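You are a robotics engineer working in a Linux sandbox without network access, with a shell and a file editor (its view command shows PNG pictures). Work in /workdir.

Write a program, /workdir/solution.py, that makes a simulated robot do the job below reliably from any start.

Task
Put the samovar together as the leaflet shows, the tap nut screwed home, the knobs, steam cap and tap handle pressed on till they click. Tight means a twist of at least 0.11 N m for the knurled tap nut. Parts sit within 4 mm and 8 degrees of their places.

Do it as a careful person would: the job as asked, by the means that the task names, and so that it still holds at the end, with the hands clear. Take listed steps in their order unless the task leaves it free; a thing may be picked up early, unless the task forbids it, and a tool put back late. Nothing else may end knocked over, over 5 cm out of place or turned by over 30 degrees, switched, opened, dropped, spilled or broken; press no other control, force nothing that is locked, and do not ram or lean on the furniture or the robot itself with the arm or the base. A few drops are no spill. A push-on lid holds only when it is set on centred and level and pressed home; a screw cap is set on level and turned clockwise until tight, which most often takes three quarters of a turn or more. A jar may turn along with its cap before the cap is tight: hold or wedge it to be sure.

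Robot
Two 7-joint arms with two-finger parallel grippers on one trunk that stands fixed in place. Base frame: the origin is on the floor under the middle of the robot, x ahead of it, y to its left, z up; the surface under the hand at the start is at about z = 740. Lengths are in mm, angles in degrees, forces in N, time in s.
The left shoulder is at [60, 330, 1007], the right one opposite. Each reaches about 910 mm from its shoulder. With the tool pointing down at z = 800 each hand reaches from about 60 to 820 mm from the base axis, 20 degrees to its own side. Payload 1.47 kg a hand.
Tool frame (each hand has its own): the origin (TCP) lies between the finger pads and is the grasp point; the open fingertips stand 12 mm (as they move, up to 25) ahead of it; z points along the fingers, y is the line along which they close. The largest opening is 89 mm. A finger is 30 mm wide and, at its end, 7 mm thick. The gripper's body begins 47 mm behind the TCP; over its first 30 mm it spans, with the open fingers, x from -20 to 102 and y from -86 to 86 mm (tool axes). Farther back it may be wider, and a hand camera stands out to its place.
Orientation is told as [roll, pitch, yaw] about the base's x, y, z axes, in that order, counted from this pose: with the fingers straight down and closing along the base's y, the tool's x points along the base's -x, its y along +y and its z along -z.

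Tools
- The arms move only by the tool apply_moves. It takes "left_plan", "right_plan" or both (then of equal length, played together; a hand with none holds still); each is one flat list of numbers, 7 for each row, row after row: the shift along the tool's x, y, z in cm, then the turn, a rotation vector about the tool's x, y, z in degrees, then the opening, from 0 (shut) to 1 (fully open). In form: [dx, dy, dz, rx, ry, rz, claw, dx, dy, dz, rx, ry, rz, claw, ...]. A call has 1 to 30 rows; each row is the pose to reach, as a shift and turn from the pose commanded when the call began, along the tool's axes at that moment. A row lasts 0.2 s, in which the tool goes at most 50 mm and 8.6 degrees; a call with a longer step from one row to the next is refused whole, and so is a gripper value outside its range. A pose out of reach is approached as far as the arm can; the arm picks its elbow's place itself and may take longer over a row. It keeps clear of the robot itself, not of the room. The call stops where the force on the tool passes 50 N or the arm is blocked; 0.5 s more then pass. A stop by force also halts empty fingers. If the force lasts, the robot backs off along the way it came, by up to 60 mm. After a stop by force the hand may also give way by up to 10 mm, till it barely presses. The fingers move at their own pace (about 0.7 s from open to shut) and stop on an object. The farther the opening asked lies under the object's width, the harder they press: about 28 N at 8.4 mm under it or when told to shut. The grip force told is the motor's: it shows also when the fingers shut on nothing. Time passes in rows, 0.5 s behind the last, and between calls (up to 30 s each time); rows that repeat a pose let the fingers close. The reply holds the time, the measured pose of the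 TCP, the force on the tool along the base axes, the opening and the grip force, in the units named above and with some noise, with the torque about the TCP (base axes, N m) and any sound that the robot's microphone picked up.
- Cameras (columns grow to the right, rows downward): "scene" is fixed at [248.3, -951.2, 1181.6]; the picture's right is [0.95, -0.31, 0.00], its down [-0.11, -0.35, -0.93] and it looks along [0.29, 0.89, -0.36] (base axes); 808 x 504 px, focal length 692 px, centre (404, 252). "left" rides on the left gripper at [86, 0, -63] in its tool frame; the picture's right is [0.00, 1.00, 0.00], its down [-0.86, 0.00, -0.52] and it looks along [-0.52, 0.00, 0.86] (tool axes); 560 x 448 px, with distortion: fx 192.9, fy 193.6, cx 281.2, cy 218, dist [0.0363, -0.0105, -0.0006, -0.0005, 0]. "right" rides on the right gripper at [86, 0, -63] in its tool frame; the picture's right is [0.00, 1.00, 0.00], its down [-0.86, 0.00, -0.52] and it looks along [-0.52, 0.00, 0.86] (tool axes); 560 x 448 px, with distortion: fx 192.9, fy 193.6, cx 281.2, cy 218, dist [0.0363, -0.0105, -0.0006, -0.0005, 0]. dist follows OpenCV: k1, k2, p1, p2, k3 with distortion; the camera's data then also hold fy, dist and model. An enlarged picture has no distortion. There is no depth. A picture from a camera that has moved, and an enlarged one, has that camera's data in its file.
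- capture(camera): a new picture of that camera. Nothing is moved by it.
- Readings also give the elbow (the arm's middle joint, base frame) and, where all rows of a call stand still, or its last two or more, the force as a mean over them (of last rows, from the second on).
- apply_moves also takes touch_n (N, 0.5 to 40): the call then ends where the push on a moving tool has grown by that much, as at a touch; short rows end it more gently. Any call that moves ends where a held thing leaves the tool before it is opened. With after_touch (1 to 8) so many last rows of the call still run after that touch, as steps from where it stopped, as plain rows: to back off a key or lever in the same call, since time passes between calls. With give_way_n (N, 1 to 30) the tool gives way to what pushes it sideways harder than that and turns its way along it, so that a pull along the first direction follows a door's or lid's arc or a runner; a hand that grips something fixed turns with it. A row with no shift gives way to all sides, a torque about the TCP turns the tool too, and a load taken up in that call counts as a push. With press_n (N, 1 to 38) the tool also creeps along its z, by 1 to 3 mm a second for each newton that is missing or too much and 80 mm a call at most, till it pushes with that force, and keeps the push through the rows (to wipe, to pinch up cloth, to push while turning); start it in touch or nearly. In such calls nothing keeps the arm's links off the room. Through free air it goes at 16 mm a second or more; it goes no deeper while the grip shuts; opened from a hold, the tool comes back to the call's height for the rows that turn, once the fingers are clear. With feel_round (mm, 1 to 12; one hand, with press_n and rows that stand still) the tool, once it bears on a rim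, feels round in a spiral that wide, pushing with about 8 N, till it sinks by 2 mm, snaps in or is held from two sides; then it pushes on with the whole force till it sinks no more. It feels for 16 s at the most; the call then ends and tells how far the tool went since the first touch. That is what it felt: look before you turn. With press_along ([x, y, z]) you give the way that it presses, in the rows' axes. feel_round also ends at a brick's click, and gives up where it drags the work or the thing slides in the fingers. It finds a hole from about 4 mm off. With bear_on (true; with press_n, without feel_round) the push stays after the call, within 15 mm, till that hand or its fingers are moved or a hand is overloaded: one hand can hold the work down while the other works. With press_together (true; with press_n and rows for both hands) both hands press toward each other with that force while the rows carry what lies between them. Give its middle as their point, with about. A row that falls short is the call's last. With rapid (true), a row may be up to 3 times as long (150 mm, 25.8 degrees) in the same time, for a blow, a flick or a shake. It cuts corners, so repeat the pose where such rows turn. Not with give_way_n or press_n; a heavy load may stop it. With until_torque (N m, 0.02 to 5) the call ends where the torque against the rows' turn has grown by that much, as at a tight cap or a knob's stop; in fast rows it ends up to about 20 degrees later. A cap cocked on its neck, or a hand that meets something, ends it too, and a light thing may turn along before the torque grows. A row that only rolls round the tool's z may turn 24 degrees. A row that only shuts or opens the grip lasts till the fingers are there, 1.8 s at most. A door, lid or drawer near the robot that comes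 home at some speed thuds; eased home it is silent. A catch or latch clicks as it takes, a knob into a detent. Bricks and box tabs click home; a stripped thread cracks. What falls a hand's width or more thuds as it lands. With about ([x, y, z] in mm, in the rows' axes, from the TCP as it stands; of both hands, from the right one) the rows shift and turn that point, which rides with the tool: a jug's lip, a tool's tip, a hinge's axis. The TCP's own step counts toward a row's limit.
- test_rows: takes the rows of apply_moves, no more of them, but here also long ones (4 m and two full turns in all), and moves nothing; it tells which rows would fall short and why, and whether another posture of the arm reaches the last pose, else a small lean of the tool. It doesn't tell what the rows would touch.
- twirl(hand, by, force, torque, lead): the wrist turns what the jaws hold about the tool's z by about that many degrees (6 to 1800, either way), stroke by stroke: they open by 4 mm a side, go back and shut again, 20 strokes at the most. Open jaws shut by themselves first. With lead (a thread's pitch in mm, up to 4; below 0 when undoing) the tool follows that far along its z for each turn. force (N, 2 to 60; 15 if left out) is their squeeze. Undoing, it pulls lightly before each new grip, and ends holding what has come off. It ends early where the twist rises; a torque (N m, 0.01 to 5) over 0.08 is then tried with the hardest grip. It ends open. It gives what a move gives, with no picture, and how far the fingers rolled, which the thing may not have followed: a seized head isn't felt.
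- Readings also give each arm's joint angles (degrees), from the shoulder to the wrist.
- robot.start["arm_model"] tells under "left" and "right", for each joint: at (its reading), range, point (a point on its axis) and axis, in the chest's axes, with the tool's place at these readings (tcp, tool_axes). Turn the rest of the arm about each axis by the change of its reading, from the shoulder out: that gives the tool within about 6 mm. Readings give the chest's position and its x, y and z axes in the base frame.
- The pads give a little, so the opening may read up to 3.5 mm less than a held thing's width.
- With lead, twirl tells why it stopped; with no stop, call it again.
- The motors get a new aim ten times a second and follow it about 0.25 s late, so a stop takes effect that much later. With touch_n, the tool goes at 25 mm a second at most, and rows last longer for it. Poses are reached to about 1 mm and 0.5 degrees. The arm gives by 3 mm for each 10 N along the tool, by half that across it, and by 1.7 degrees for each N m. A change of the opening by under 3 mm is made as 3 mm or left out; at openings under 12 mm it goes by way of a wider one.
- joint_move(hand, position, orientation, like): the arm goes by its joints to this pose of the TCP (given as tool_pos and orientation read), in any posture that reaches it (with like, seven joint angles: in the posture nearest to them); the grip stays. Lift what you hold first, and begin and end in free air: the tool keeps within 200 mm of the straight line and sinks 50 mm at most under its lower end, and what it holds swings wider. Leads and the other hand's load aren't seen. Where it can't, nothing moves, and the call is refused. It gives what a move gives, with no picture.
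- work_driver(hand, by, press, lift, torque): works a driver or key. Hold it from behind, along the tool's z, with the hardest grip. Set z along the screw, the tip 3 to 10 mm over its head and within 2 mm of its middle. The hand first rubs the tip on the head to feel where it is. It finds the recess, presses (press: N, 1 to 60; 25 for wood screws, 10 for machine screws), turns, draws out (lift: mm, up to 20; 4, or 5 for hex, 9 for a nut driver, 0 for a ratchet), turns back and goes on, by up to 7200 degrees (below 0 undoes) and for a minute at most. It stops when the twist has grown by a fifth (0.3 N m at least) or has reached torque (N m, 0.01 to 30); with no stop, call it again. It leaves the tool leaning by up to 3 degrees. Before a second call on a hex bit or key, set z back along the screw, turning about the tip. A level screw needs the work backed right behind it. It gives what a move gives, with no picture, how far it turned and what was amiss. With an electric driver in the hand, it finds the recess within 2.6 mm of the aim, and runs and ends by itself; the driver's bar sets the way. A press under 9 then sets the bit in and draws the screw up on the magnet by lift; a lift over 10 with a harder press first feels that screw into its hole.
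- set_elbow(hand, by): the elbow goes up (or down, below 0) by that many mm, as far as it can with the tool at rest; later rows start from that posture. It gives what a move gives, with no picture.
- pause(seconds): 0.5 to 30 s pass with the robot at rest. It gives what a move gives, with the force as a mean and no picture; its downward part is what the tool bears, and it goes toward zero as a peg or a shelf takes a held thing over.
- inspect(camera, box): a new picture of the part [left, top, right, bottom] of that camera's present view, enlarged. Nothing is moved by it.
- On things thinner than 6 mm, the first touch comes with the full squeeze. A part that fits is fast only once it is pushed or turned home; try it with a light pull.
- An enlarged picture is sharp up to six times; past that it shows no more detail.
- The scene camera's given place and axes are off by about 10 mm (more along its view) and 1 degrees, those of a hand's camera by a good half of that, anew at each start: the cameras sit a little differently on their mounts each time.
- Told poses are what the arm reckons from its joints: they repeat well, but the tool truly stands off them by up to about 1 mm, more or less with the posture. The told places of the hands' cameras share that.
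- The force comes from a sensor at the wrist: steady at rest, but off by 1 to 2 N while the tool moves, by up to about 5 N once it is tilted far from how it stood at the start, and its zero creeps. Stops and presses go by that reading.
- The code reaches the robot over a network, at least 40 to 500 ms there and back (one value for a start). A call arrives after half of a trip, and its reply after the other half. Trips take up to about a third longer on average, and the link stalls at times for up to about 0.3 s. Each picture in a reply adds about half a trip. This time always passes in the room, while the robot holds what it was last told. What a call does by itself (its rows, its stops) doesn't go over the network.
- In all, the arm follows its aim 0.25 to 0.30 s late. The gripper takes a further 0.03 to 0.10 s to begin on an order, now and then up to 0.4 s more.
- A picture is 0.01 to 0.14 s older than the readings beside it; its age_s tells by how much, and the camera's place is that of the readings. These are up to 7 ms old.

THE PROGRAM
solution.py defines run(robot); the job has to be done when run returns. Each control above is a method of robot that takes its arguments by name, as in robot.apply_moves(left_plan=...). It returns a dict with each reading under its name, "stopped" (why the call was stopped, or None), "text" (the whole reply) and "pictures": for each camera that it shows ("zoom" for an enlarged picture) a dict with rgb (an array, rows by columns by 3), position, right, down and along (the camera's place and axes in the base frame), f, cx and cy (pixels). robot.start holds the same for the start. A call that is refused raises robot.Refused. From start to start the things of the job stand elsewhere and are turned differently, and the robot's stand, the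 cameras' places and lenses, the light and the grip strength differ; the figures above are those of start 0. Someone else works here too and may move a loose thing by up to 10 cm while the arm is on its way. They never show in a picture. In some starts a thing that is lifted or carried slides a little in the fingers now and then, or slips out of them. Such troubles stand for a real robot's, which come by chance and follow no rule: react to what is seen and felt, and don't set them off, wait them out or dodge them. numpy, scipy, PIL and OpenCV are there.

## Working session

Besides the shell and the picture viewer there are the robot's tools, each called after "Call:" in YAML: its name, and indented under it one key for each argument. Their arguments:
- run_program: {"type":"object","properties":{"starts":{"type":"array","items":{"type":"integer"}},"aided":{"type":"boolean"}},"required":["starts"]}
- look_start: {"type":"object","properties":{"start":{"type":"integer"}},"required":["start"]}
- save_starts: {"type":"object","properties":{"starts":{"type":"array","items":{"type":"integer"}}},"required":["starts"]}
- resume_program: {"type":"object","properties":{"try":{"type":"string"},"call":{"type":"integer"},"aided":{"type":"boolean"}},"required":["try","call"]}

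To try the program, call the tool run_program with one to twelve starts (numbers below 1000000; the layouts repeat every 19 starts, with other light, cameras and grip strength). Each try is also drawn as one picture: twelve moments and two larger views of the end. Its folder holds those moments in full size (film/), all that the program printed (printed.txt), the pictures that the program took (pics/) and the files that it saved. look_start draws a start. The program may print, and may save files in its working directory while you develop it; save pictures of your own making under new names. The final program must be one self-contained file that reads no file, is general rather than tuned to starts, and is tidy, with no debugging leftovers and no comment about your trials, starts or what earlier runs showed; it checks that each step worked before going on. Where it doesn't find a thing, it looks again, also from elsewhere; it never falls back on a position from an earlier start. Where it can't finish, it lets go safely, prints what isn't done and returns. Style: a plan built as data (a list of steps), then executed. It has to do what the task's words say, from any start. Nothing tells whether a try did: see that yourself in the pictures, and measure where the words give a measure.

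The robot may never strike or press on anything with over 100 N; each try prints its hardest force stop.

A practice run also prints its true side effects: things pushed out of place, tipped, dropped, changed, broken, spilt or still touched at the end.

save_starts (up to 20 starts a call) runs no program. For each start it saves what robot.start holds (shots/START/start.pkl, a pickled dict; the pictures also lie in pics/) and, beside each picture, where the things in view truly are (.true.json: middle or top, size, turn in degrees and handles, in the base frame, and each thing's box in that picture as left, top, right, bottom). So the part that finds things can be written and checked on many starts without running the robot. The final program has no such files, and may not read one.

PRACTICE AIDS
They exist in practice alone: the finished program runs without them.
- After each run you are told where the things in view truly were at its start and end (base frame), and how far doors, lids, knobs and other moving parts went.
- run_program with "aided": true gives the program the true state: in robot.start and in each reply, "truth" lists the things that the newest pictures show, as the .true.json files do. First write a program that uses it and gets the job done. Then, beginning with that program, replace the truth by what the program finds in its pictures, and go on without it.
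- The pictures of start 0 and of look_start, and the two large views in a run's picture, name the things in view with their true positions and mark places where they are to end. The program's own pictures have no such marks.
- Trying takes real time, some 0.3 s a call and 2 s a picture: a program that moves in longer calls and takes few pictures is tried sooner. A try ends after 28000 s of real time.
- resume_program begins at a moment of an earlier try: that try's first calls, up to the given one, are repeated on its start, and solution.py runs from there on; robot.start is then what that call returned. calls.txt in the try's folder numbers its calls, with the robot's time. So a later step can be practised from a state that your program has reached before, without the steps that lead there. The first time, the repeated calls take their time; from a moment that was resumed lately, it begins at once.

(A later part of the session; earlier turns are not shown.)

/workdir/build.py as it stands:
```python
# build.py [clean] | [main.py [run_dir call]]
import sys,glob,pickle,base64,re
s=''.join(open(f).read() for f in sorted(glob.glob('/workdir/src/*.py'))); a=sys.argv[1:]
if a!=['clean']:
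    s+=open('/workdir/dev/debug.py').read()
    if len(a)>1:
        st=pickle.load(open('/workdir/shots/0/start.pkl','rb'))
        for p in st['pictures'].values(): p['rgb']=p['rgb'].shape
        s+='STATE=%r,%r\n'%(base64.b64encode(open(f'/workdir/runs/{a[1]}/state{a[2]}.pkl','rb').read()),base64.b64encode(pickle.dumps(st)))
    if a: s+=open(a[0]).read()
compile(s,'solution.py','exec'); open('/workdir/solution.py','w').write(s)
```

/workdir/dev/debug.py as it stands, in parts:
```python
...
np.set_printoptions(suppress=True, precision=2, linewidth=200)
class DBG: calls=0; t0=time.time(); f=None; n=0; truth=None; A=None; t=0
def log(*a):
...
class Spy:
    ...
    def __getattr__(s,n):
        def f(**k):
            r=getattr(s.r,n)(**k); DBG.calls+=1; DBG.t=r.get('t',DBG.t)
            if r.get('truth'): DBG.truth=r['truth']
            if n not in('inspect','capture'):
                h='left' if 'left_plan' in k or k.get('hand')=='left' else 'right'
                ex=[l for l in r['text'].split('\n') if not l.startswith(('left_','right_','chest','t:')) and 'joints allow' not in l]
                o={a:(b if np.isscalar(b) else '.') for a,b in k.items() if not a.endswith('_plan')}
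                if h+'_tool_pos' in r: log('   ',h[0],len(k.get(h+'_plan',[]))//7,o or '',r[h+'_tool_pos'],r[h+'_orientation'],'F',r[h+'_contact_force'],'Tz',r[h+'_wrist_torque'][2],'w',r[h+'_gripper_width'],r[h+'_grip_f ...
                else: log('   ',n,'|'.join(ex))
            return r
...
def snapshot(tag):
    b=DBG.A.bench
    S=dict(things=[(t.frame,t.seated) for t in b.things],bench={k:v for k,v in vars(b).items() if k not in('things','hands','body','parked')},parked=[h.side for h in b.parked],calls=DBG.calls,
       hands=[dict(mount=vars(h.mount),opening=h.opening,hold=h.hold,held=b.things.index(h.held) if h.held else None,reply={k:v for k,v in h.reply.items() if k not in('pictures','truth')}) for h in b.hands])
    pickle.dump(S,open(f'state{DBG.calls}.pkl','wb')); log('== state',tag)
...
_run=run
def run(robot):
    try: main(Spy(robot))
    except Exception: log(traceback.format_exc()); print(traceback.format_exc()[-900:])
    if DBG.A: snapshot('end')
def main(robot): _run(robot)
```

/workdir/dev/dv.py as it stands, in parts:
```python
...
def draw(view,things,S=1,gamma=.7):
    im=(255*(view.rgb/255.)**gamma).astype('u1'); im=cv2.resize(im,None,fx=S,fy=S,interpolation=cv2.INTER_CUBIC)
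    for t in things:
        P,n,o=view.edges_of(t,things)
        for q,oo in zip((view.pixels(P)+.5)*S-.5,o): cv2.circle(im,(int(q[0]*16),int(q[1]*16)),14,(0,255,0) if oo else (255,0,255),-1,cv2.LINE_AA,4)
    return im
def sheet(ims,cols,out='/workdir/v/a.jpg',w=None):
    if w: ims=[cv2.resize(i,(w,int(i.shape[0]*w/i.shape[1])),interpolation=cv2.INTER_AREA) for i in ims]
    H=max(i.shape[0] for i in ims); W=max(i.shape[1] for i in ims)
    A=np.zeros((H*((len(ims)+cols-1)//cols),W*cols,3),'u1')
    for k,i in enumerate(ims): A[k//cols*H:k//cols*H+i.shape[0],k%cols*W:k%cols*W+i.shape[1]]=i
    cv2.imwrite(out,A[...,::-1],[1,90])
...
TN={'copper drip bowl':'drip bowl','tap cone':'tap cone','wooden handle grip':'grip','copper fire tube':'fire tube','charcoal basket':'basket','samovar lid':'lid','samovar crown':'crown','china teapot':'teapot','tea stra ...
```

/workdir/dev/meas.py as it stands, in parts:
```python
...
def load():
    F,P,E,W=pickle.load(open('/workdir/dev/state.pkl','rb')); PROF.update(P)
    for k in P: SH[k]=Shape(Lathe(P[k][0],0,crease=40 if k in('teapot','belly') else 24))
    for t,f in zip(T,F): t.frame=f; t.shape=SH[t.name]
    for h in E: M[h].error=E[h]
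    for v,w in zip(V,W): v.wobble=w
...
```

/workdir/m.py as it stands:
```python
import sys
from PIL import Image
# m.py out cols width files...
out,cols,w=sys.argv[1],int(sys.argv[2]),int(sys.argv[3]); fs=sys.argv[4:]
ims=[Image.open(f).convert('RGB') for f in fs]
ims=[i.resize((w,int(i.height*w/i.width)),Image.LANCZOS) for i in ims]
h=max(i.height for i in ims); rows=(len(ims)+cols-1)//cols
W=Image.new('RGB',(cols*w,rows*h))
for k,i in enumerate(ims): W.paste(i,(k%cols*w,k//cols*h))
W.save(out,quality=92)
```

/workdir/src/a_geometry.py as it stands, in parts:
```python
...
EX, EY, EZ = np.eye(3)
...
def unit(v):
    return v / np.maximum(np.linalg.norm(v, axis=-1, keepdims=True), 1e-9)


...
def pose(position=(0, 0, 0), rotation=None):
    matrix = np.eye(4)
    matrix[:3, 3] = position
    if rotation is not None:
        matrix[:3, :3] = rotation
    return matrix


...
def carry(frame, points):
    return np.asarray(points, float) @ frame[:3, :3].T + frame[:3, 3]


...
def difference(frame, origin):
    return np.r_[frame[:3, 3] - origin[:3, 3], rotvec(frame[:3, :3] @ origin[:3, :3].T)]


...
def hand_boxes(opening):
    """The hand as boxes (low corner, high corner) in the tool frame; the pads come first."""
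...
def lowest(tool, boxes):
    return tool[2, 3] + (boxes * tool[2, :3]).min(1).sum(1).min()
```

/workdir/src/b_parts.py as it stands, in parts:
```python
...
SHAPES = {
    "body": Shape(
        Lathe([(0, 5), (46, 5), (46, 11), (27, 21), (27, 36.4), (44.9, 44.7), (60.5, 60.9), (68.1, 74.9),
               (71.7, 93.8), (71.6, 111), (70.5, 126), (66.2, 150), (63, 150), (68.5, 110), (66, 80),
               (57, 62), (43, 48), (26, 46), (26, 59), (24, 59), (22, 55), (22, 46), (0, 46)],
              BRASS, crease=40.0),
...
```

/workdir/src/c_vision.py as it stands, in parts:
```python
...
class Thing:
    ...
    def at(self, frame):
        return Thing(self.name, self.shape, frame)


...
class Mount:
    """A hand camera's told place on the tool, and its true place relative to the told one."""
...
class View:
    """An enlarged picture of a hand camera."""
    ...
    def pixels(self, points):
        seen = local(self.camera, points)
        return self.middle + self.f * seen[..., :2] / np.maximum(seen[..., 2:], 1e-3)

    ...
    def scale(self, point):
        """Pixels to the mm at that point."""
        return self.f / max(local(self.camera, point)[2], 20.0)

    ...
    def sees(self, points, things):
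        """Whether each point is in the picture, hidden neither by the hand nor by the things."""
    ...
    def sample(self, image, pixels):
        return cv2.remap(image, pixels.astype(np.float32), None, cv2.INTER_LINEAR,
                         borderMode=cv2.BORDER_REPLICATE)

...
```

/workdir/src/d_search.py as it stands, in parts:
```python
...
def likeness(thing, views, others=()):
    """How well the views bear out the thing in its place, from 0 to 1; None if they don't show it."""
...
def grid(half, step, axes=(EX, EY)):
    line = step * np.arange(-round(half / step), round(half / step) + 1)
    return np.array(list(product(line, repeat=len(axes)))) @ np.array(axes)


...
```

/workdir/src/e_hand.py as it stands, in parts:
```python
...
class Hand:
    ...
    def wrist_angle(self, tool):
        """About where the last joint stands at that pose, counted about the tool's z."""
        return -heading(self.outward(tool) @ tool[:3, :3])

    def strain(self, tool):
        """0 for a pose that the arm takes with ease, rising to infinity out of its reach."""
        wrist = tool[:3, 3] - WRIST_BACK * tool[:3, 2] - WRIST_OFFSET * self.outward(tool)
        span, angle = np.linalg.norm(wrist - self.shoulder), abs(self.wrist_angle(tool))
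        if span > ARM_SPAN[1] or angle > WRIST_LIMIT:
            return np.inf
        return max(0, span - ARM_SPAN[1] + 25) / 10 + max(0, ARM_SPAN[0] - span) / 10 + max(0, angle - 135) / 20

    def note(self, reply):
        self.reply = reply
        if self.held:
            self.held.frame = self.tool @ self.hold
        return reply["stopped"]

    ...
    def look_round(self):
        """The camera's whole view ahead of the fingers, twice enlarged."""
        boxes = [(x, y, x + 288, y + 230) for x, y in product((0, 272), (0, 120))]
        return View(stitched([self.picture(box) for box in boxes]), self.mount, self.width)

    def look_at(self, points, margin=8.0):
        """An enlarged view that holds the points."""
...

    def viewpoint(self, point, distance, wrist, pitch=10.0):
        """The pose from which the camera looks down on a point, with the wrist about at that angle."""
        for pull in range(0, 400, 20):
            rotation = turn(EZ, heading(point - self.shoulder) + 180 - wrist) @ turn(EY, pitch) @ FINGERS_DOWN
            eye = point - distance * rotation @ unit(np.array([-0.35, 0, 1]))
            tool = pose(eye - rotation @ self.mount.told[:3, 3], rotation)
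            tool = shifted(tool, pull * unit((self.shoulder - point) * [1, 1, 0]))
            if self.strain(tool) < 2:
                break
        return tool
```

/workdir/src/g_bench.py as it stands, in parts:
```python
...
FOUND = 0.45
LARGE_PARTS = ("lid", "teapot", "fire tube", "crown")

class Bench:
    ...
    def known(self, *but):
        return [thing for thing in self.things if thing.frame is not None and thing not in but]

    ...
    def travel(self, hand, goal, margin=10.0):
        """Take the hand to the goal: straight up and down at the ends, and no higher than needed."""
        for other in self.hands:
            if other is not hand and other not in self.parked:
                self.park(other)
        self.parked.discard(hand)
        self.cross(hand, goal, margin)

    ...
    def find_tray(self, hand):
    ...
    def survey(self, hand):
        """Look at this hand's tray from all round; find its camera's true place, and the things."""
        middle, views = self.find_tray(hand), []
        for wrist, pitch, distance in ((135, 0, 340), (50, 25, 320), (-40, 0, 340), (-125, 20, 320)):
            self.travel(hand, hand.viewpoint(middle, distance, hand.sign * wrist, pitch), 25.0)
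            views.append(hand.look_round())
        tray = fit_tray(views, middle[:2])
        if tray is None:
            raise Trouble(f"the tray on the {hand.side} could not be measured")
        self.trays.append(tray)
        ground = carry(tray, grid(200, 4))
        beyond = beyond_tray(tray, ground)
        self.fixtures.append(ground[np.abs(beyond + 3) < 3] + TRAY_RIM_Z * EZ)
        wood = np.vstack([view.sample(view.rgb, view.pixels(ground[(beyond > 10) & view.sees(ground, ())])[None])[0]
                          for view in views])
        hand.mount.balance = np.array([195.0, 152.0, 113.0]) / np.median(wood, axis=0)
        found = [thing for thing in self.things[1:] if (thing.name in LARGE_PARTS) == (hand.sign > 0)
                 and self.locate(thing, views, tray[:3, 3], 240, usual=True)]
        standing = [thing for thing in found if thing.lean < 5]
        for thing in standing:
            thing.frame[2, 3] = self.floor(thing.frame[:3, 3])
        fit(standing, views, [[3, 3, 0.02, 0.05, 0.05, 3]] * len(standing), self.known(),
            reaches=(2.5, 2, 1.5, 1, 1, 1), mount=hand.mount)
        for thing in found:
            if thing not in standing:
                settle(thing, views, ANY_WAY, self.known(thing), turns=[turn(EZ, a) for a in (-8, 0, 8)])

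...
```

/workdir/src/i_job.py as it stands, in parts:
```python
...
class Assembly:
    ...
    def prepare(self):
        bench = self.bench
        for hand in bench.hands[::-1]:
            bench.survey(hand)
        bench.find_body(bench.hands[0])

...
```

```bash
cd /workdir && python3 - <<'E'
import re
p='dev/debug.py'; s=open(p).read()
s=s.replace("class DBG: calls=0;","class DBG: rec=[]; calls=0;")
s=s.replace("            if r.get('truth'): DBG.truth=r['truth']\n","            if r.get('truth'): DBG.truth=r['truth']\n            DBG.rec.append((DBG.calls,n,k,{a:b for a,b in r.items() if a!='pictures'}))\n")
s=s.replace("    if DBG.A: snapshot('end')\n","    if DBG.A: snapshot('end')\n    pickle.dump((start,DBG.rec),open('rec.pkl','wb'))\n")
s=s.replace("def run(robot):\n    try: main","def run(robot):\n    start=robot.start\n    try: main")
open(p,'w').write(s)
p='src/g_bench.py'; s=open(p).read()
s=s.replace("""        for wrist, pitch, distance in ((135, 0, 340), (50, 25, 320), (-40, 0, 340), (-125, 20, 320)):
            self.travel(hand, hand.viewpoint(middle, distance, hand.sign * wrist, pitch), 25.0)
""","""        for wrist, pitch, distance, aside in SURVEY:
            self.travel(hand, hand.viewpoint(middle, distance, hand.sign * wrist, pitch, hand.sign * aside), 25.0)
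""")
s=s.replace('LARGE_PARTS = (','SURVEY = ((135, 0, 340, 80), (50, 25, 320, -70), (-40, 0, 340, -90), (-125, 20, 320, 70))\nLARGE_PARTS = (')
open(p,'w').write(s)
p='src/e_hand.py'; s=open(p).read()
s=s.replace("wrist, pitch=10.0):","wrist, pitch=10.0, aside=0.0):").replace("eye = point - distance * rotation @ unit(np.array([-0.35, 0, 1]))","eye = point - rotation @ (distance * unit(np.array([-0.35, 0, 1])) + aside * EY)")
open(p,'w').write(s)
E
cat > /tmp/t.py <<'E'
exec(open('/workdir/dev/dv.py').read())
class R: start=pickle.load(open('/workdir/shots/18/start.pkl','rb'))
for side,m in (('right',[420,-330,740]),('left',[430,265,740]),('right',[640,-280,740]),('right',[380,-400,740])):
    h=Hand(R,side)
    for w,p,d,a in SURVEY:
        T=h.viewpoint(np.array(m,float),d,h.sign*w,p,h.sign*a); print(side,T[:3,3],'eye',(T@h.mount.told)[:3,3]-m,'strain %.1f wrist %.0f low %.0f'%(h.strain(T),h.wrist_angle(T),lowest(T,hand_boxes(88))-740))
E
python3 /tmp/t.py
```

```text
right [ 457.6  -255.46  997.41] eye [-22.85 135.99 320.91] strain 0.0 wrist -124 low 245
right [ 312.41 -348.23  964.43] eye [-74.09  20.61 318.41] strain 0.0 wrist -60 low 207
right [ 498.31 -277.31  997.41] eye [143.89  -3.25 320.91] strain 0.0 wrist 47 low 245
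right [ 399.51 -238.44  970.82] eye [-55.07  43.4  319.98] strain 0.2 wrist 140 low 214
left [454.39 185.07 997.51] eye [ -46.04 -129.98  320.91] strain 0.0 wrist 125 low 245
left [327.2  301.84 964.44] eye [-76.54  -7.48 318.41] strain 0.0 wrist 60 low 207
left [497.76 199.58 997.51] eye [142.28 -21.69 320.91] strain 0.0 wrist -47 low 245
left [393.94 178.1  970.85] eye [-61.74 -33.22 319.98] strain 0.2 wrist -139 low 214
right [ 671.06 -202.5   997.41] eye [-34.45 133.52 320.91] strain 0.0 wrist -128 low 245
right [ 534.37 -307.41  964.43] eye [-75.58  14.17 318.41] strain 0.0 wrist -57 low 207
right [ 693.57 -222.5   997.41] eye [123.71   7.4  320.91] strain 0.3 wrist 45 low 245
right [ 611.72 -190.54  970.82] eye [-58.59  38.51 319.98] strain 0.0 wrist 133 low 214
right [ 432.67 -335.22  997.41] eye [  6.74 137.73 320.91] strain 0.0 wrist -123 low 245
right [ 271.   -394.82  964.43] eye [-67.97  35.96 318.41] strain 0.0 wrist -62 low 207
right [ 467.76 -365.26  997.41] eye [139.87 -33.93 320.91] strain 0.0 wrist 47 low 245
right [ 379.55 -306.18  970.82] eye [-44.52  54.16 319.98] strain 0.3 wrist 141 low 214
```

```bash
cd /workdir && sed -i 's/^SURVEY = .*/SURVEY = ((130, 0, 340, 90), (50, 25, 320, -110), (-40, 20, 320, 110), (-125, 12, 320, -110))/' src/g_bench.py && python3 /tmp/t.py | cut -c1-120 && cat > dev/main.py <<'E'
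def main(robot):
    A=DBG.A=Assembly(robot); b=A.bench; mids=[]
    for hand in b.hands[::-1]:
        middle=b.find_tray(hand); mids.append(middle)
        for wrist, pitch, distance, aside in SURVEY:
            b.travel(hand, hand.viewpoint(middle, distance, hand.sign * wrist, pitch, hand.sign * aside), 25.0)
            hand.look_round()
    between=np.mean(mids,0)
    for wrist in (110,20):
        b.travel(hand, hand.viewpoint(between + 80 * EZ, 320, wrist), 25.0)
        hand.look_at(between + grid(150, 150) + 50 * EZ)
E
python3 build.py dev/main.py
```

```text
right [ 471.62 -252.59  997.41] eye [ -3.25 143.89 320.91] strain 0.0 wrist -119 low 245
right [ 281.77 -322.52  964.43] eye [-104.73   46.32  318.41] strain 0.0 wrist -55 low 207
right [ 301.29 -373.07  970.82] eye [-73.74 -81.72 319.98] strain 0.0 wrist 33 low 214
right [ 528.18 -368.5   977.38] eye [ 66.82 -96.36 317.41] strain 0.0 wrist 120 low 222
left [467.69 179.84 997.51] eye [ -28.1  -141.16  320.91] strain 0.0 wrist 120 low 245
left [292.58 281.82 964.44] eye [-111.16  -27.5   318.41] strain 0.0 wrist 55 low 207
left [320.27 327.98 970.85] eye [-58.49  93.24 319.98] strain 0.0 wrist -34 low 214
left [543.17 283.95 977.44] eye [ 82.48  83.34 317.41] strain 0.0 wrist -121 low 222
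right [ 684.78 -198.44  997.41] eye [-15.6  143.08 320.91] strain 0.0 wrist -123 low 245
right [ 501.64 -284.42  964.43] eye [-108.32   37.15  318.41] strain 0.0 wrist -54 low 207
right [ 525.43 -333.11  970.82] eye [-66.45 -87.75 319.98] strain 0.0 wrist 37 low 214
right [ 691.31 -314.22  977.38] eye [ 15.07 -95.41 317.41] strain 1.4 wrist 121 low 222
right [ 446.97 -335.41  997.41] eye [ 27.57 141.26 320.91] strain 0.0 wrist -118 low 245
right [ 246.56 -363.15  964.43] eye [-92.41  67.63 318.41] strain 0.0 wrist -55 low 207
right [ 254.83 -416.71  970.82] eye [-89.5  -64.07 319.98] strain 0.0 wrist 32 low 214
right [ 477.45 -460.73  977.38] eye [  44.68 -108.41  317.41] strain 0.0 wrist 120 low 222
```

Call:
run_program:
  starts: [19,23,27,13,33,29]
  aided: true

```text
start 19: the program ran to its end; ended at 58 s after 50 calls; force stops 0; side effects: none; picture: runs/013_start19/film.png
truly, at the start (base frame, mm): samovar body middle [562.0, 38.0, 815.0], turned 178.0 degrees; copper drip bowl middle [542.0, -230.0, 757.0], turned -90.0 degrees; tap cone middle [509.0, -292.0, 767.0], turned 15.0 degrees; wooden handle grip middle [401.0, -180.0, 755.0], turned -120.0 degrees; wooden handle grip middle [415.0, -235.0, 754.0], turned -90.0 degrees; copper fire tube middle [557.0, 254.0, 814.0], turned -29.0 degrees; charcoal basket middle [635.0, -355.0, 782.0], turned 36.0 degrees; samovar lid middle [447.0, 395.0, 759.0], turned -91.0 degrees; samovar crown middle [406.0, 245.0, 765.0], turned -117.0 degrees; china teapot middle [623.0, 400.0, 779.0], turned 7.0 degrees; tea strainer middle [629.0, -274.0, 766.0], turned -177.0 degrees; china teapot lid middle [395.0, -329.0, 759.0], turned 94.0 degrees; knurled tap nut middle [477.0,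 -230.0, 750.0], turned -115.0 degrees; tap handle middle [483.0, -336.0, 751.0], turned 119.0 degrees; black lid knob middle [336.0, -327.0, 751.0], turned 75.0 degrees; black lid knob middle [427.0, -397.0, 755.0], turned 29.0 degrees
truly, at the end (base frame, mm): samovar body middle [562.0, 38.0, 815.0], turned 178.0 degrees; copper drip bowl middle [542.0, -230.0, 757.0], turned -90.0 degrees; tap cone middle [509.0, -292.0, 767.0], turned 15.0 degrees; wooden handle grip middle [401.0, -180.0, 755.0], turned -120.0 degrees; wooden handle grip middle [415.0, -235.0, 754.0], turned -90.0 degrees; copper fire tube middle [557.0, 254.0, 814.0], turned -29.0 degrees; charcoal basket middle [635.0, -355.0, 782.0], turned 36.0 degrees; samovar lid middle [447.0, 395.0, 759.0], turned -91.0 degrees; samovar crown middle [406.0, 245.0, 765.0], turned -117.0 degrees; china teapot middle [623.0, 400.0, 779.0], turned 7.0 degrees; tea strainer middle [629.0, -274.0, 766.0], turned -177.0 degrees; china teapot lid middle [395.0, -329.0, 759.0], turned 94.0 degrees; knurled tap nut middle [477.0, -230.0, 750.0], turned -115.0 degrees; tap handle middle [483.0, -336.0, 751.0], turned 119.0 degrees; black lid knob middle [336.0, -327.0, 751.0], turned 75.0 degrees; black lid knob middle [427.0, -397.0, 755.0], turned 29.0 degrees

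start 23: the program ran to its end; ended at 60 s after 51 calls; force stops 0; side effects: none; picture: runs/013_start23/film.png
truly, at the start (base frame, mm): samovar body middle [397.0, -98.0, 815.0], turned -91.0 degrees; copper drip bowl middle [435.0, -341.0, 757.0], turned 92.0 degrees; tap cone middle [429.0, -485.0, 767.0], turned -2.0 degrees; wooden handle grip middle [284.0, -403.0, 753.0], turned 6.0 degrees; wooden handle grip middle [284.0, -315.0, 753.0], turned 134.0 degrees; copper fire tube middle [462.0, 136.0, 814.0], turned -22.0 degrees; charcoal basket middle [505.0, -285.0, 782.0], turned -90.0 degrees; samovar lid middle [369.0, 291.0, 759.0], turned -94.0 degrees; samovar crown middle [359.0, 156.0, 765.0], turned -94.0 degrees; china teapot middle [515.0, 270.0, 779.0], turned -94.0 degrees; tea strainer middle [525.0, -361.0, 766.0], turned -25.0 degrees; china teapot lid middle [505.0, -460.0, 759.0], turned -90.0 degrees; knurled tap nut middle [317.0, -496.0, 750.0], turned -33.0 degrees; tap handle middle [333.0, -420.0, 751.0], turned 114.0 degrees; black lid knob middle [380.0, -280.0, 755.0], turned -90.0 degrees; black lid knob middle [372.0, -347.0, 755.0], turned -17.0 degrees
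truly, at the end (base frame, mm): samovar body middle [397.0, -98.0, 815.0], turned -91.0 degrees; copper drip bowl middle [435.0, -341.0, 757.0], turned 92.0 degrees; tap cone middle [429.0, -485.0, 767.0], turned -2.0 degrees; wooden handle grip middle [284.0, -403.0, 753.0], turned 6.0 degrees; wooden handle grip middle [284.0, -315.0, 753.0], turned 134.0 degrees; copper fire tube middle [462.0, 136.0, 814.0], turned -22.0 degrees; charcoal basket middle [505.0, -285.0, 782.0], turned -90.0 degrees; samovar lid middle [369.0, 291.0, 759.0], turned -94.0 degrees; samovar crown middle [359.0, 156.0, 765.0], turned -94.0 degrees; china teapot middle [515.0, 270.0, 779.0], turned -94.0 degrees; tea strainer middle [525.0, -361.0, 766.0], turned -25.0 degrees; china teapot lid middle [505.0, -460.0, 759.0], turned -90.0 degrees; knurled tap nut middle [317.0, -496.0, 750.0], turned -33.0 degrees; tap handle middle [333.0, -420.0, 751.0], turned 114.0 degrees; black lid knob middle [380.0, -280.0, 755.0], turned -90.0 degrees; black lid knob middle [372.0, -347.0, 755.0], turned -17.0 degrees

start 27: the program ran to its end; ended at 74 s after 50 calls; force stops 0; side effects: none; picture: runs/013_start27/film.png
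truly, at the start (base frame, mm): samovar body middle [523.0, -5.0, 815.0], turned 93.0 degrees; copper drip bowl middle [592.0, -280.0, 757.0], turned -90.0 degrees; tap cone middle [542.0, -454.0, 767.0], turned 75.0 degrees; wooden handle grip middle [465.0, -230.0, 754.0], turned -90.0 degrees; wooden handle grip middle [464.0, -314.0, 753.0], turned 36.0 degrees; copper fire tube middle [612.0, 195.0, 814.0], turned -123.0 degrees; charcoal basket middle [655.0, -235.0, 782.0], turned -90.0 degrees; samovar lid middle [497.0, 335.0, 759.0], turned -93.0 degrees; samovar crown middle [468.0, 184.0, 765.0], turned -55.0 degrees; china teapot middle [643.0, 316.0, 779.0], turned -93.0 degrees; tea strainer middle [451.0, -403.0, 766.0], turned -74.0 degrees; china teapot lid middle [655.0, -410.0, 759.0], turned -90.0 degrees; knurled tap nut middle [580.0, -341.0, 750.0], turned -3.0 degrees; tap handle middle [583.0, -446.0, 751.0], turned -89.0 degrees; black lid knob middle [399.0, -317.0, 751.0], turned -79.0 degrees; black lid knob middle [535.0, -322.0, 755.0], turned -133.0 degrees
truly, at the end (base frame, mm): samovar body middle [523.0, -5.0, 815.0], turned 93.0 degrees; copper drip bowl middle [592.0, -280.0, 757.0], turned -90.0 degrees; tap cone middle [542.0, -454.0, 767.0], turned 75.0 degrees; wooden handle grip middle [465.0, -230.0, 754.0], turned -90.0 degrees; wooden handle grip middle [464.0, -314.0, 753.0], turned 36.0 degrees; copper fire tube middle [612.0, 195.0, 814.0], turned -123.0 degrees; charcoal basket middle [655.0, -235.0, 782.0], turned -90.0 degrees; samovar lid middle [497.0, 335.0, 759.0], turned -93.0 degrees; samovar crown middle [468.0, 184.0, 765.0], turned -55.0 degrees; china teapot middle [643.0, 316.0, 779.0], turned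 -93.0 degrees; tea strainer middle [451.0, -403.0, 766.0], turned -74.0 degrees; china teapot lid middle [655.0, -410.0, 759.0], turned -90.0 degrees; knurled tap nut middle [580.0, -341.0, 750.0], turned -3.0 degrees; tap handle middle [583.0, -446.0, 751.0], turned -89.0 degrees; black lid knob middle [399.0, -317.0, 751.0], turned -79.0 degrees; black lid knob middle [535.0, -322.0, 755.0], turned -133.0 degrees

start 13: the program ran to its end; ended at 49 s after 50 calls; force stops 0; side effects: none; picture: runs/013_start13/film.png
truly, at the start (base frame, mm): samovar body middle [462.0, 75.0, 815.0], turned 82.0 degrees; copper drip bowl middle [488.0, -175.0, 757.0], turned -90.0 degrees; tap cone middle [482.0, -283.0, 767.0], turned 9.0 degrees; wooden handle grip middle [321.0, -273.0, 753.0], turned -6.0 degrees; wooden handle grip middle [393.0, -282.0, 753.0], turned 5.0 degrees; copper fire tube middle [565.0, 308.0, 814.0], turned -175.0 degrees; charcoal basket middle [569.0, -141.0, 782.0], turned 146.0 degrees; samovar lid middle [399.0, 417.0, 759.0], turned -87.0 degrees; samovar crown middle [365.0, 282.0, 765.0], turned 168.0 degrees; china teapot middle [576.0, 396.0, 779.0], turned 3.0 degrees; tea strainer middle [551.0, -215.0, 766.0], turned -90.0 degrees; china teapot lid middle [552.0, -305.0, 759.0], turned -90.0 degrees; knurled tap nut middle [348.0, -342.0, 750.0], turned -123.0 degrees; tap handle middle [343.0, -200.0, 751.0], turned 40.0 degrees; black lid knob middle [320.0, -123.0, 755.0], turned 72.0 degrees; black lid knob middle [466.0, -319.0, 755.0], turned 15.0 degrees
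truly, at the end (base frame, mm): samovar body middle [462.0, 75.0, 815.0], turned 82.0 degrees; copper drip bowl middle [488.0, -175.0, 757.0], turned -90.0 degrees; tap cone middle [482.0, -283.0, 767.0], turned 9.0 degrees; wooden handle grip middle [321.0, -273.0, 753.0], turned -6.0 degrees; wooden handle grip middle [393.0, -282.0, 753.0], turned 5.0 degrees; copper fire tube middle [565.0, 308.0, 814.0], turned -175.0 degrees; charcoal basket middle [569.0, -141.0, 782.0], turned 146.0 degrees; samovar lid middle [399.0, 417.0, 759.0], turned -87.0 degrees; samovar crown middle [365.0, 282.0, 765.0], turned 168.0 degrees; china teapot middle [576.0, 396.0, 779.0], turned 3.0 degrees; tea strainer middle [551.0, -215.0, 766.0], turned -90.0 degrees; china teapot lid middle [552.0, -305.0, 759.0], turned -90.0 degrees; knurled tap nut middle [348.0, -342.0, 750.0], turned -123.0 degrees; tap handle middle [343.0, -200.0, 751.0], turned 40.0 degrees; black lid knob middle [320.0, -123.0, 755.0], turned 72.0 degrees; black lid knob middle [466.0, -319.0, 755.0], turned 15.0 degrees

start 33: the program ran to its end; ended at 60 s after 50 calls; force stops 0; side effects: none; picture: runs/013_start33/film.png
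truly, at the start (base frame, mm): samovar body middle [665.0, 65.0, 815.0], turned -91.0 degrees; copper drip bowl middle [642.0, -230.0, 757.0], turned -90.0 degrees; tap cone middle [574.0, -235.0, 767.0], turned 107.0 degrees; wooden handle grip middle [439.0, -357.0, 749.0], turned 10.0 degrees; wooden handle grip middle [515.0, -235.0, 754.0], turned -90.0 degrees; copper fire tube middle [694.0, 258.0, 814.0], turned -95.0 degrees; charcoal basket middle [738.0, -183.0, 782.0], turned 163.0 degrees; samovar lid middle [555.0, 428.0, 759.0], turned 174.0 degrees; samovar crown middle [584.0, 263.0, 765.0], turned -84.0 degrees; china teapot middle [692.0, 431.0, 779.0], turned 82.0 degrees; tea strainer middle [705.0, -270.0, 766.0], turned -90.0 degrees; china teapot lid middle [691.0, -389.0, 759.0], turned 22.0 degrees; knurled tap nut middle [570.0, -280.0, 750.0], turned 170.0 degrees; tap handle middle [651.0, -322.0, 751.0], turned -101.0 degrees; black lid knob middle [484.0, -322.0, 755.0], turned 94.0 degrees; black lid knob middle [616.0, -331.0, 755.0], turned -165.0 degrees
truly, at the end (base frame, mm): samovar body middle [665.0, 65.0, 815.0], turned -91.0 degrees; copper drip bowl middle [642.0, -230.0, 757.0], turned -90.0 degrees; tap cone middle [574.0, -235.0, 767.0], turned 107.0 degrees; wooden handle grip middle [439.0, -357.0, 749.0], turned 10.0 degrees; wooden handle grip middle [515.0, -235.0, 754.0], turned -90.0 degrees; copper fire tube middle [694.0, 258.0, 814.0], turned -95.0 degrees; charcoal basket middle [738.0, -183.0, 782.0], turned 163.0 degrees; samovar lid middle [555.0, 428.0, 759.0], turned 174.0 degrees; samovar crown middle [584.0, 263.0, 765.0], turned -84.0 degrees; china teapot middle [692.0, 431.0, 779.0], turned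 82.0 degrees; tea strainer middle [705.0, -270.0, 766.0], turned -90.0 degrees; china teapot lid middle [691.0, -389.0, 759.0], turned 22.0 degrees; knurled tap nut middle [570.0, -280.0, 750.0], turned 170.0 degrees; tap handle middle [651.0, -322.0, 751.0], turned -101.0 degrees; black lid knob middle [484.0, -322.0, 755.0], turned 94.0 degrees; black lid knob middle [616.0, -331.0, 755.0], turned -165.0 degrees

start 29: the program ran to its end; ended at 50 s after 50 calls; force stops 0; side effects: none; picture: runs/013_start29/film.png
truly, at the start (base frame, mm): samovar body middle [572.0, 53.0, 815.0], turned -90.0 degrees; copper drip bowl middle [492.0, -230.0, 757.0], turned -90.0 degrees; tap cone middle [397.0, -287.0, 767.0], turned 3.0 degrees; wooden handle grip middle [350.0, -211.0, 753.0], turned 150.0 degrees; wooden handle grip middle [355.0, -341.0, 753.0], turned -64.0 degrees; copper fire tube middle [510.0, 249.0, 814.0], turned -19.0 degrees; charcoal basket middle [555.0, -185.0, 782.0], turned -90.0 degrees; samovar lid middle [416.0, 427.0, 759.0], turned 85.0 degrees; samovar crown middle [350.0, 280.0, 765.0], turned -74.0 degrees; china teapot middle [550.0, 388.0, 779.0], turned -94.0 degrees; tea strainer middle [555.0, -270.0, 766.0], turned -90.0 degrees; china teapot lid middle [555.0, -360.0, 759.0], turned -90.0 degrees; knurled tap nut middle [345.0, -395.0, 750.0], turned -65.0 degrees; tap handle middle [428.0, -319.0, 751.0], turned -73.0 degrees; black lid knob middle [430.0, -180.0, 755.0], turned -90.0 degrees; black lid knob middle [474.0, -326.0, 755.0], turned -148.0 degrees
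truly, at the end (base frame, mm): samovar body middle [572.0, 53.0, 815.0], turned -90.0 degrees; copper drip bowl middle [492.0, -230.0, 757.0], turned -90.0 degrees; tap cone middle [397.0, -287.0, 767.0], turned 3.0 degrees; wooden handle grip middle [350.0, -211.0, 753.0], turned 150.0 degrees; wooden handle grip middle [355.0, -341.0, 753.0], turned -64.0 degrees; copper fire tube middle [510.0, 249.0, 814.0], turned -19.0 degrees; charcoal basket middle [555.0, -185.0, 782.0], turned -90.0 degrees; samovar lid middle [416.0, 427.0, 759.0], turned 85.0 degrees; samovar crown middle [350.0, 280.0, 765.0], turned -74.0 degrees; china teapot middle [550.0, 388.0, 779.0], turned -94.0 degrees; tea strainer middle [555.0, -270.0, 766.0], turned -90.0 degrees; china teapot lid middle [555.0, -360.0, 759.0], turned -90.0 degrees; knurled tap nut middle [345.0, -395.0, 750.0], turned -65.0 degrees; tap handle middle [428.0, -319.0, 751.0], turned -73.0 degrees; black lid knob middle [430.0, -180.0, 755.0], turned -90.0 degrees; black lid knob middle [474.0, -326.0, 755.0], turned -148.0 degrees
```

```bash
cd /workdir; for d in runs/013*; do tail -n1 $d/log.txt; done; df -h /workdir | tail -1
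```

```text
[50 49s r71] == state end
[50 57s r81] == state end
[51 60s r86] == state end
[50 73s r93] == state end
[50 50s r74] == state end
[50 59s r85] == state end
/dev/vda        252G  2.1G   80G   3% /
```

```bash
cd /workdir && cat > dev/replay.py <<'E'
exec(open('/workdir/dev/dv.py').read())
cv2.setNumThreads(1)
class Replay:
    Refused=ValueError
    def __init__(s,d):
        s.d=d; s.start,rec=pickle.load(open(d+'/rec.pkl','rb')); s.q=[]; last=None; s.truth={}
        fs=iter(sorted(glob.glob(d+'/pics/*_zoom.json')))
        for c,n,k,r in rec:
            for q in r.get('truth') or []: s.truth.setdefault((q['name'],tuple(np.round(np.array(q['centre'])/30))),q)
            if n=='inspect': s.q.append((last,next(fs)))
            else: last=r
        s.truth=list(s.truth.values()); s.i=0
    def apply_moves(s,**k): return {**s.q[min(s.i,len(s.q)-1)][0],'stopped':None}
    def inspect(s,**k):
        f=s.q[s.i][1]; s.i+=1; p=json.load(open(f)); p['rgb']=cv2.imread(f[:-4]+'png')[...,::-1]; return {'pictures':{'zoom':p}}
def terr(t,truth):
    c=t.centre if t.name!='body' else carry(t.frame,[0,-54,75])
    L=[(c-q['centre'],q['tilt'],q['yaw']) for q in truth if TN.get(q['name'])==t.name]
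    return min(L,key=lambda e:np.linalg.norm(e[0]),default=(np.zeros(3),0,0))
Hand.move=lambda self,*a,**k: self.note(self.robot.apply_moves())
E
cat > /tmp/t.py <<'E'
exec(open('/workdir/dev/replay.py').read())
for s in sys.argv[1:]:
    R=Replay(f'/workdir/runs/013_start{s}'); A=Assembly(R); b=A.bench; V=[]; S={}
    _s=globals().setdefault('_s0',search)
    def search(thing,views,*a):
        r=_s(thing,views,*a); V.append(views); S[thing]=([x[0] for x in r],terr(thing.at(r[0][1]),R.truth)[0] if r else 0,views); return r
    t=time.time(); A.prepare(); print('==',s,'%.0fs'%(time.time()-t),*[difference(h.mount.error,pose()) for h in b.hands])
    for t in b.things:
        if t.frame is None: print('  MISSING',t.name,np.array(S[t][0][:3])); continue
        e=terr(t,R.truth); l=likeness(t,S[t][2],b.known(t))
        if np.linalg.norm(e[0][:2])>1.6 or abs(e[0][2])>2 or S[t][0][0]<.58: print('  ',t.name,np.array(S[t][0][:3]),S[t][1],'->%.2f'%l,e[0],'lean %.0f/%d'%(t.lean,e[1]))
    for v in sum(V,[]): v._edge_distances=v._colours=None; v.tones=None
    pickle.dump(dict(trays=b.trays,things=[(t.name,t.frame) for t in b.things],views=[[{**vars(v),'mount':vars(v.mount)} for v in vs] for vs in (V[0],V[-2],V[-1])],truth=R.truth),open(f'/tmp/sv{s}.pkl','wb'))
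E
export OMP_NUM_THREADS=1; python3 /tmp/t.py 19 23 27 > /tmp/o1 2>&1 & python3 /tmp/t.py 13 33 29 > /tmp/o2 2>&1; wait; cat /tmp/o1 /tmp/o2
```

```text
== 19 66s [ 1.61  5.04 -0.22 -0.07 -0.68  0.03] [  4.13   4.49 -11.17   0.01   0.73   0.35]
   body [0.61 0.52 0.11] [-1.24  1.39 -0.66] ->0.61 [-1.24  1.39 -0.66] lean 0/0
   grip [0.65 0.65 0.52] [-0.05  0.13 -5.06] ->0.59 [-0.4   0.69 -3.17] lean 96/0
   grip [0.52 0.51 0.38] [-0.52  0.4  -2.34] ->0.62 [ 0.18 -0.32 -0.05] lean 98/24
   knob [0.53 0.45 0.37] [ 4.52 -0.36  0.49] ->0.84 [ 0.12 -0.53 -0.  ] lean 0/0
== 23 62s [4.09 8.28 5.85 0.11 0.07 0.15] [-1.23 -0.44  2.16 -0.64 -0.03 -0.14]
   teapot [0.56 0.56 0.17] [-0.39  0.27 -2.85] ->0.63 [-0.63  0.01 -0.  ] lean 0/0
   basket [0.57 0.34 0.3 ] [ 1.48 -1.96 -2.7 ] ->0.66 [ 1.29 -1.21 -0.  ] lean 0/0
   grip [0.56 0.56 0.41] [ 1.99  0.02 -3.62] ->0.57 [ 1.35 -0.02 -0.44] lean 88/11
  MISSING grip [0.41 0.41 0.27]
   teapot lid [0.76 0.31 0.26] [ 0.36 -1.17 -1.78] ->0.82 [ 1.08 -1.33  0.  ] lean 0/0
   tap cone [0.53 0.33 0.31] [ 0.02  1.12 -1.34] ->0.68 [ 0.58 -0.69 -0.  ] lean 0/0
   tap handle [0.65 0.53 0.4 ] [ 0.97  0.84 -3.08] ->0.67 [ 0.44 -1.17 -3.07] lean 96/103
   knob [0.75 0.43 0.31] [ 2.29 -0.97 -3.04] ->0.83 [ 1.42 -0.74 -0.  ] lean 0/0
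== 27 63s [-2.57  3.75 -7.85  0.08 -0.49 -0.13] [-4.43 -7.    3.5   0.26 -0.04 -0.25]
   teapot [0.54 0.54 0.19] [-0.3   3.33 -1.07] ->0.67 [ 0.08  1.8  -0.  ] lean 1/0
   grip [0.57 0.57 0.34] [ 0.53 -0.2  -3.12] ->0.59 [ 0.6  -0.64  0.51] lean 88/34
  MISSING tap nut [0.26 0.26 0.24]
== 13 61s [ -1.41  -2.2  -12.25   0.07   0.09   0.46] [-1.24 -2.85 -0.22  0.16  0.14  0.36]
   body [0.62 0.28 0.1 ] [-0.05  1.89 -0.89] ->0.62 [-0.05  1.89 -0.89] lean 0/0
   grip [0.49 0.48 0.31] [ 0.11  1.46 -0.84] ->0.51 [-0.05  1.33 -1.53] lean 94/0
== 33 62s [-0.2  -2.49 -0.04  0.24  0.39 -0.53] [ 6.21 -5.44 -2.23  0.02 -0.26  0.26]
   teapot [0.5  0.24 0.19] [-1.72 -0.57 -1.05] ->0.65 [-0.22 -1.67 -0.  ] lean 0/0
   basket [0.56 0.41 0.31] [ 1.62 -1.25 -2.4 ] ->0.64 [ 1.44 -0.61 -0.  ] lean 1/0
   grip [0.62 0.58 0.53] [ 1.43 -0.02 -5.25] ->0.56 [ 0.67  0.76 -3.09] lean 96/0
   grip [0.53 0.52 0.27] [ 1.98  1.18 -3.85] ->0.56 [ 0.49 -1.18 -1.96] lean 93/0
   tap cone [0.58 0.54 0.35] [ 1.73 -0.42 -1.91] ->0.70 [ 1.01 -0.52 -0.  ] lean 0/0
   tap handle [0.6  0.59 0.29] [ 1.56 -1.92 -2.68] ->0.65 [ 2.32 -0.84 -3.61] lean 103/103
  MISSING tap nut [0.21 0.18 0.18]
== 29 62s [ 0.66 -1.23  2.14  0.18 -0.42 -0.19] [ 0.98 -0.47  7.32 -0.03 -0.12  0.35]
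   body [0.64 0.26 0.08] [107.03   2.39   1.18] ->0.64 [107.03   2.39   1.18] lean 0/0
   grip [0.62 0.62 0.52] [-1.08 -0.49 -4.15] ->0.49 [-1.23 -2.42 -3.74] lean 92/0
   grip [0.52 0.51 0.4 ] [ 0.15  0.31 -2.18] ->0.56 [-1.75 -0.66 -2.07] lean 95/0
```

```bash
cd /workdir && cp /tmp/t.py dev/svtest.py && cat >> dev/dv.py <<'E'
def mkview(d):
    v=View.__new__(View); vars(v).update(d); v.mount=Mount(**d['mount'])
    if 'png' in d: v.rgb=cv2.imdecode(d['png'],1); v.size=np.array(v.rgb.shape[1::-1]); v.wobble=np.zeros(6)
    v.tones=cv2.GaussianBlur(5*(v.rgb+np.float32(10))**0.7,(0,0),0.9); v._edge_distances=v._colours=None; return v
def loadsv(s):
    D=pickle.load(open(f'/tmp/sv{s}.pkl','rb')); D['views']=[[mkview(v) for v in vs] for vs in D['views']]
    D['things']=[Thing(n,SHAPES[n],f) for n,f in D['things'] if f is not None]; return D
def loadpk(f):
    d=pickle.load(open(f,'rb')); v=mkview(d); return v,Thing(d['name'],SHAPES[d['name']],d['after']),[Thing(n,SHAPES[n],f) for n,f in d['others']],d
def crop(v,c,half,things=(),W=200):
    S=3; im=draw(v,things,S); p=v.pixels(np.array(c,float))*S; h=half*v.scale(np.array(c,float))*S
    return cv2.warpAffine(im,np.array([[W/2/h,0,W/2-p[0]*W/2/h],[0,W/2/h,W/2-p[1]*W/2/h]]),(W,W))
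E
cat > /tmp/t.py <<'E'
exec(open('/workdir/dev/dv.py').read())
ims=[]
for s,c in ((27,[580,-341,750]),(33,[570,-280,750]),(23,[284,-403,753]),(29,[355,-341,753])):
    D=loadsv(s); ims+=[crop(v,c,40,[t for t in D['things'] if t.name=='grip']) for v in D['views'][1]]
sheet(ims,8,'/workdir/v/b.jpg')
E
python3 /tmp/t.py; python3 m.py v/c.jpg 3 533 runs/008_start18/o*pick_grip.jpg runs/008_start18/o109*check_grip.jpg; python3 m.py v/a.jpg 1 1600 v/b.jpg v/c.jpg
```

```text
(no output)
```

View /workdir/v/a.jpg

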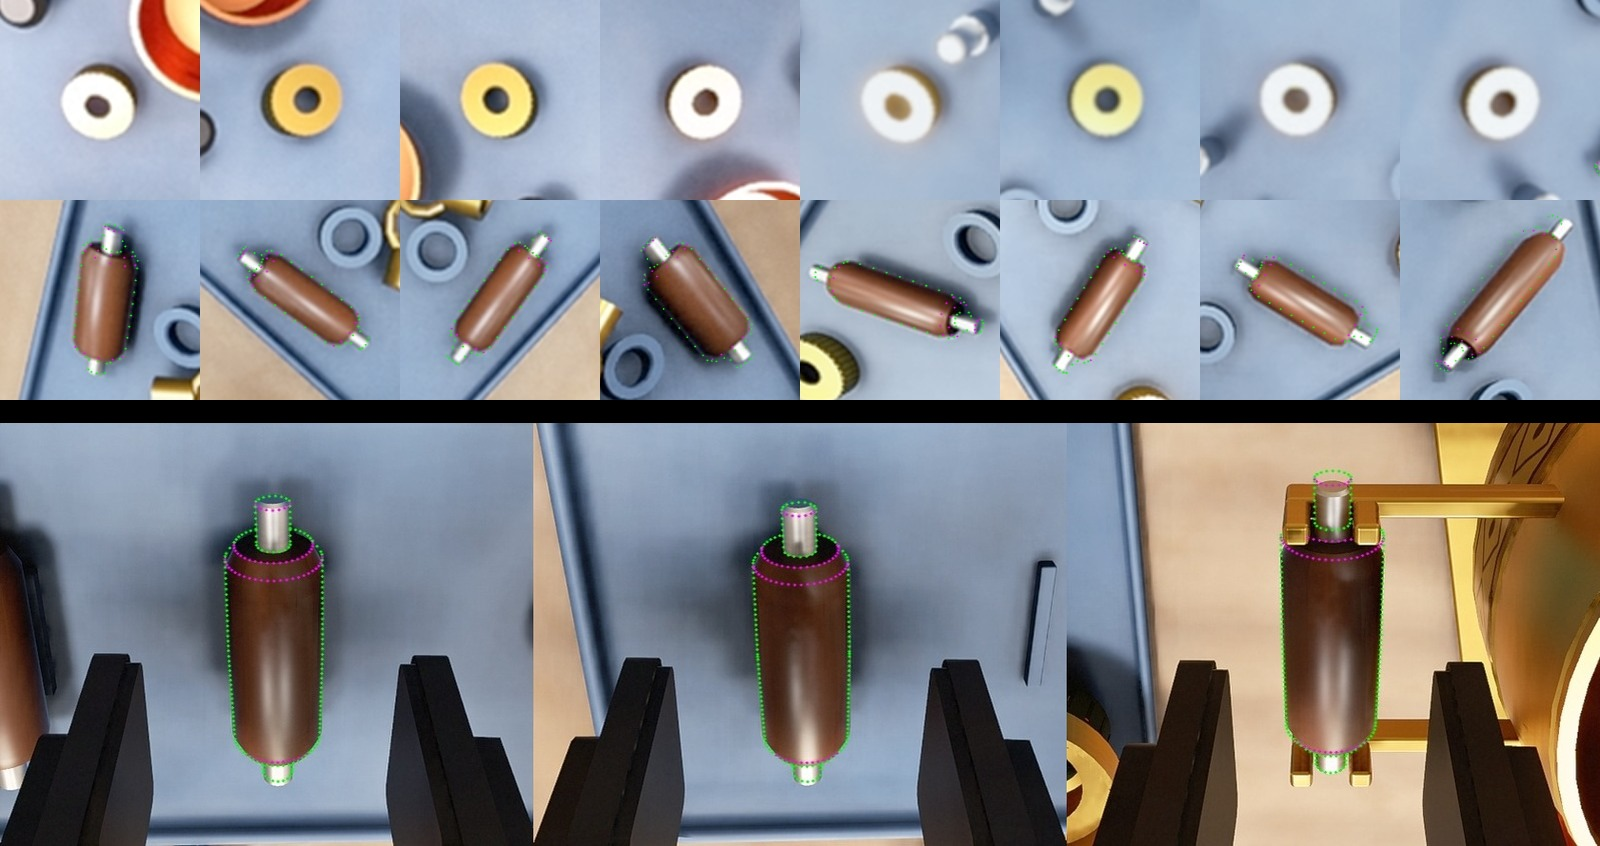

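```bash
cd /workdir && cat > /tmp/t.py <<'E'
exec(open('/workdir/dev/dv.py').read())
D=loadsv(29); ims=[draw(v,D['things'][:1]) for v in D['views'][2]]
for s in (29,27,33,23):
    D=loadsv(s); tray=D['trays'][1]
    if s==29: ims.append(draw(D['views'][1][3],D['things']))
    else:
        g=(grid(450,2)+tray[:3,3]); n=451
        st=[]
        for v in D['views'][1]:
            a=v.sample(v.rgb,v.pixels(g).reshape(n,n,2)).astype(float); a[~v.sees(g,()).reshape(n,n)]=np.nan; st.append(a)
        ims.append(np.nan_to_num(np.nanmean(st,0)).astype('u1')[::-1,::-1].copy())
sheet(ims,3,w=520)
E
python3 /tmp/t.py 2>&1 | grep -v -i warn
```

```text
  ims.append(np.nan_to_num(np.nanmean(st,0)).astype('u1')[::-1,::-1].copy())
```

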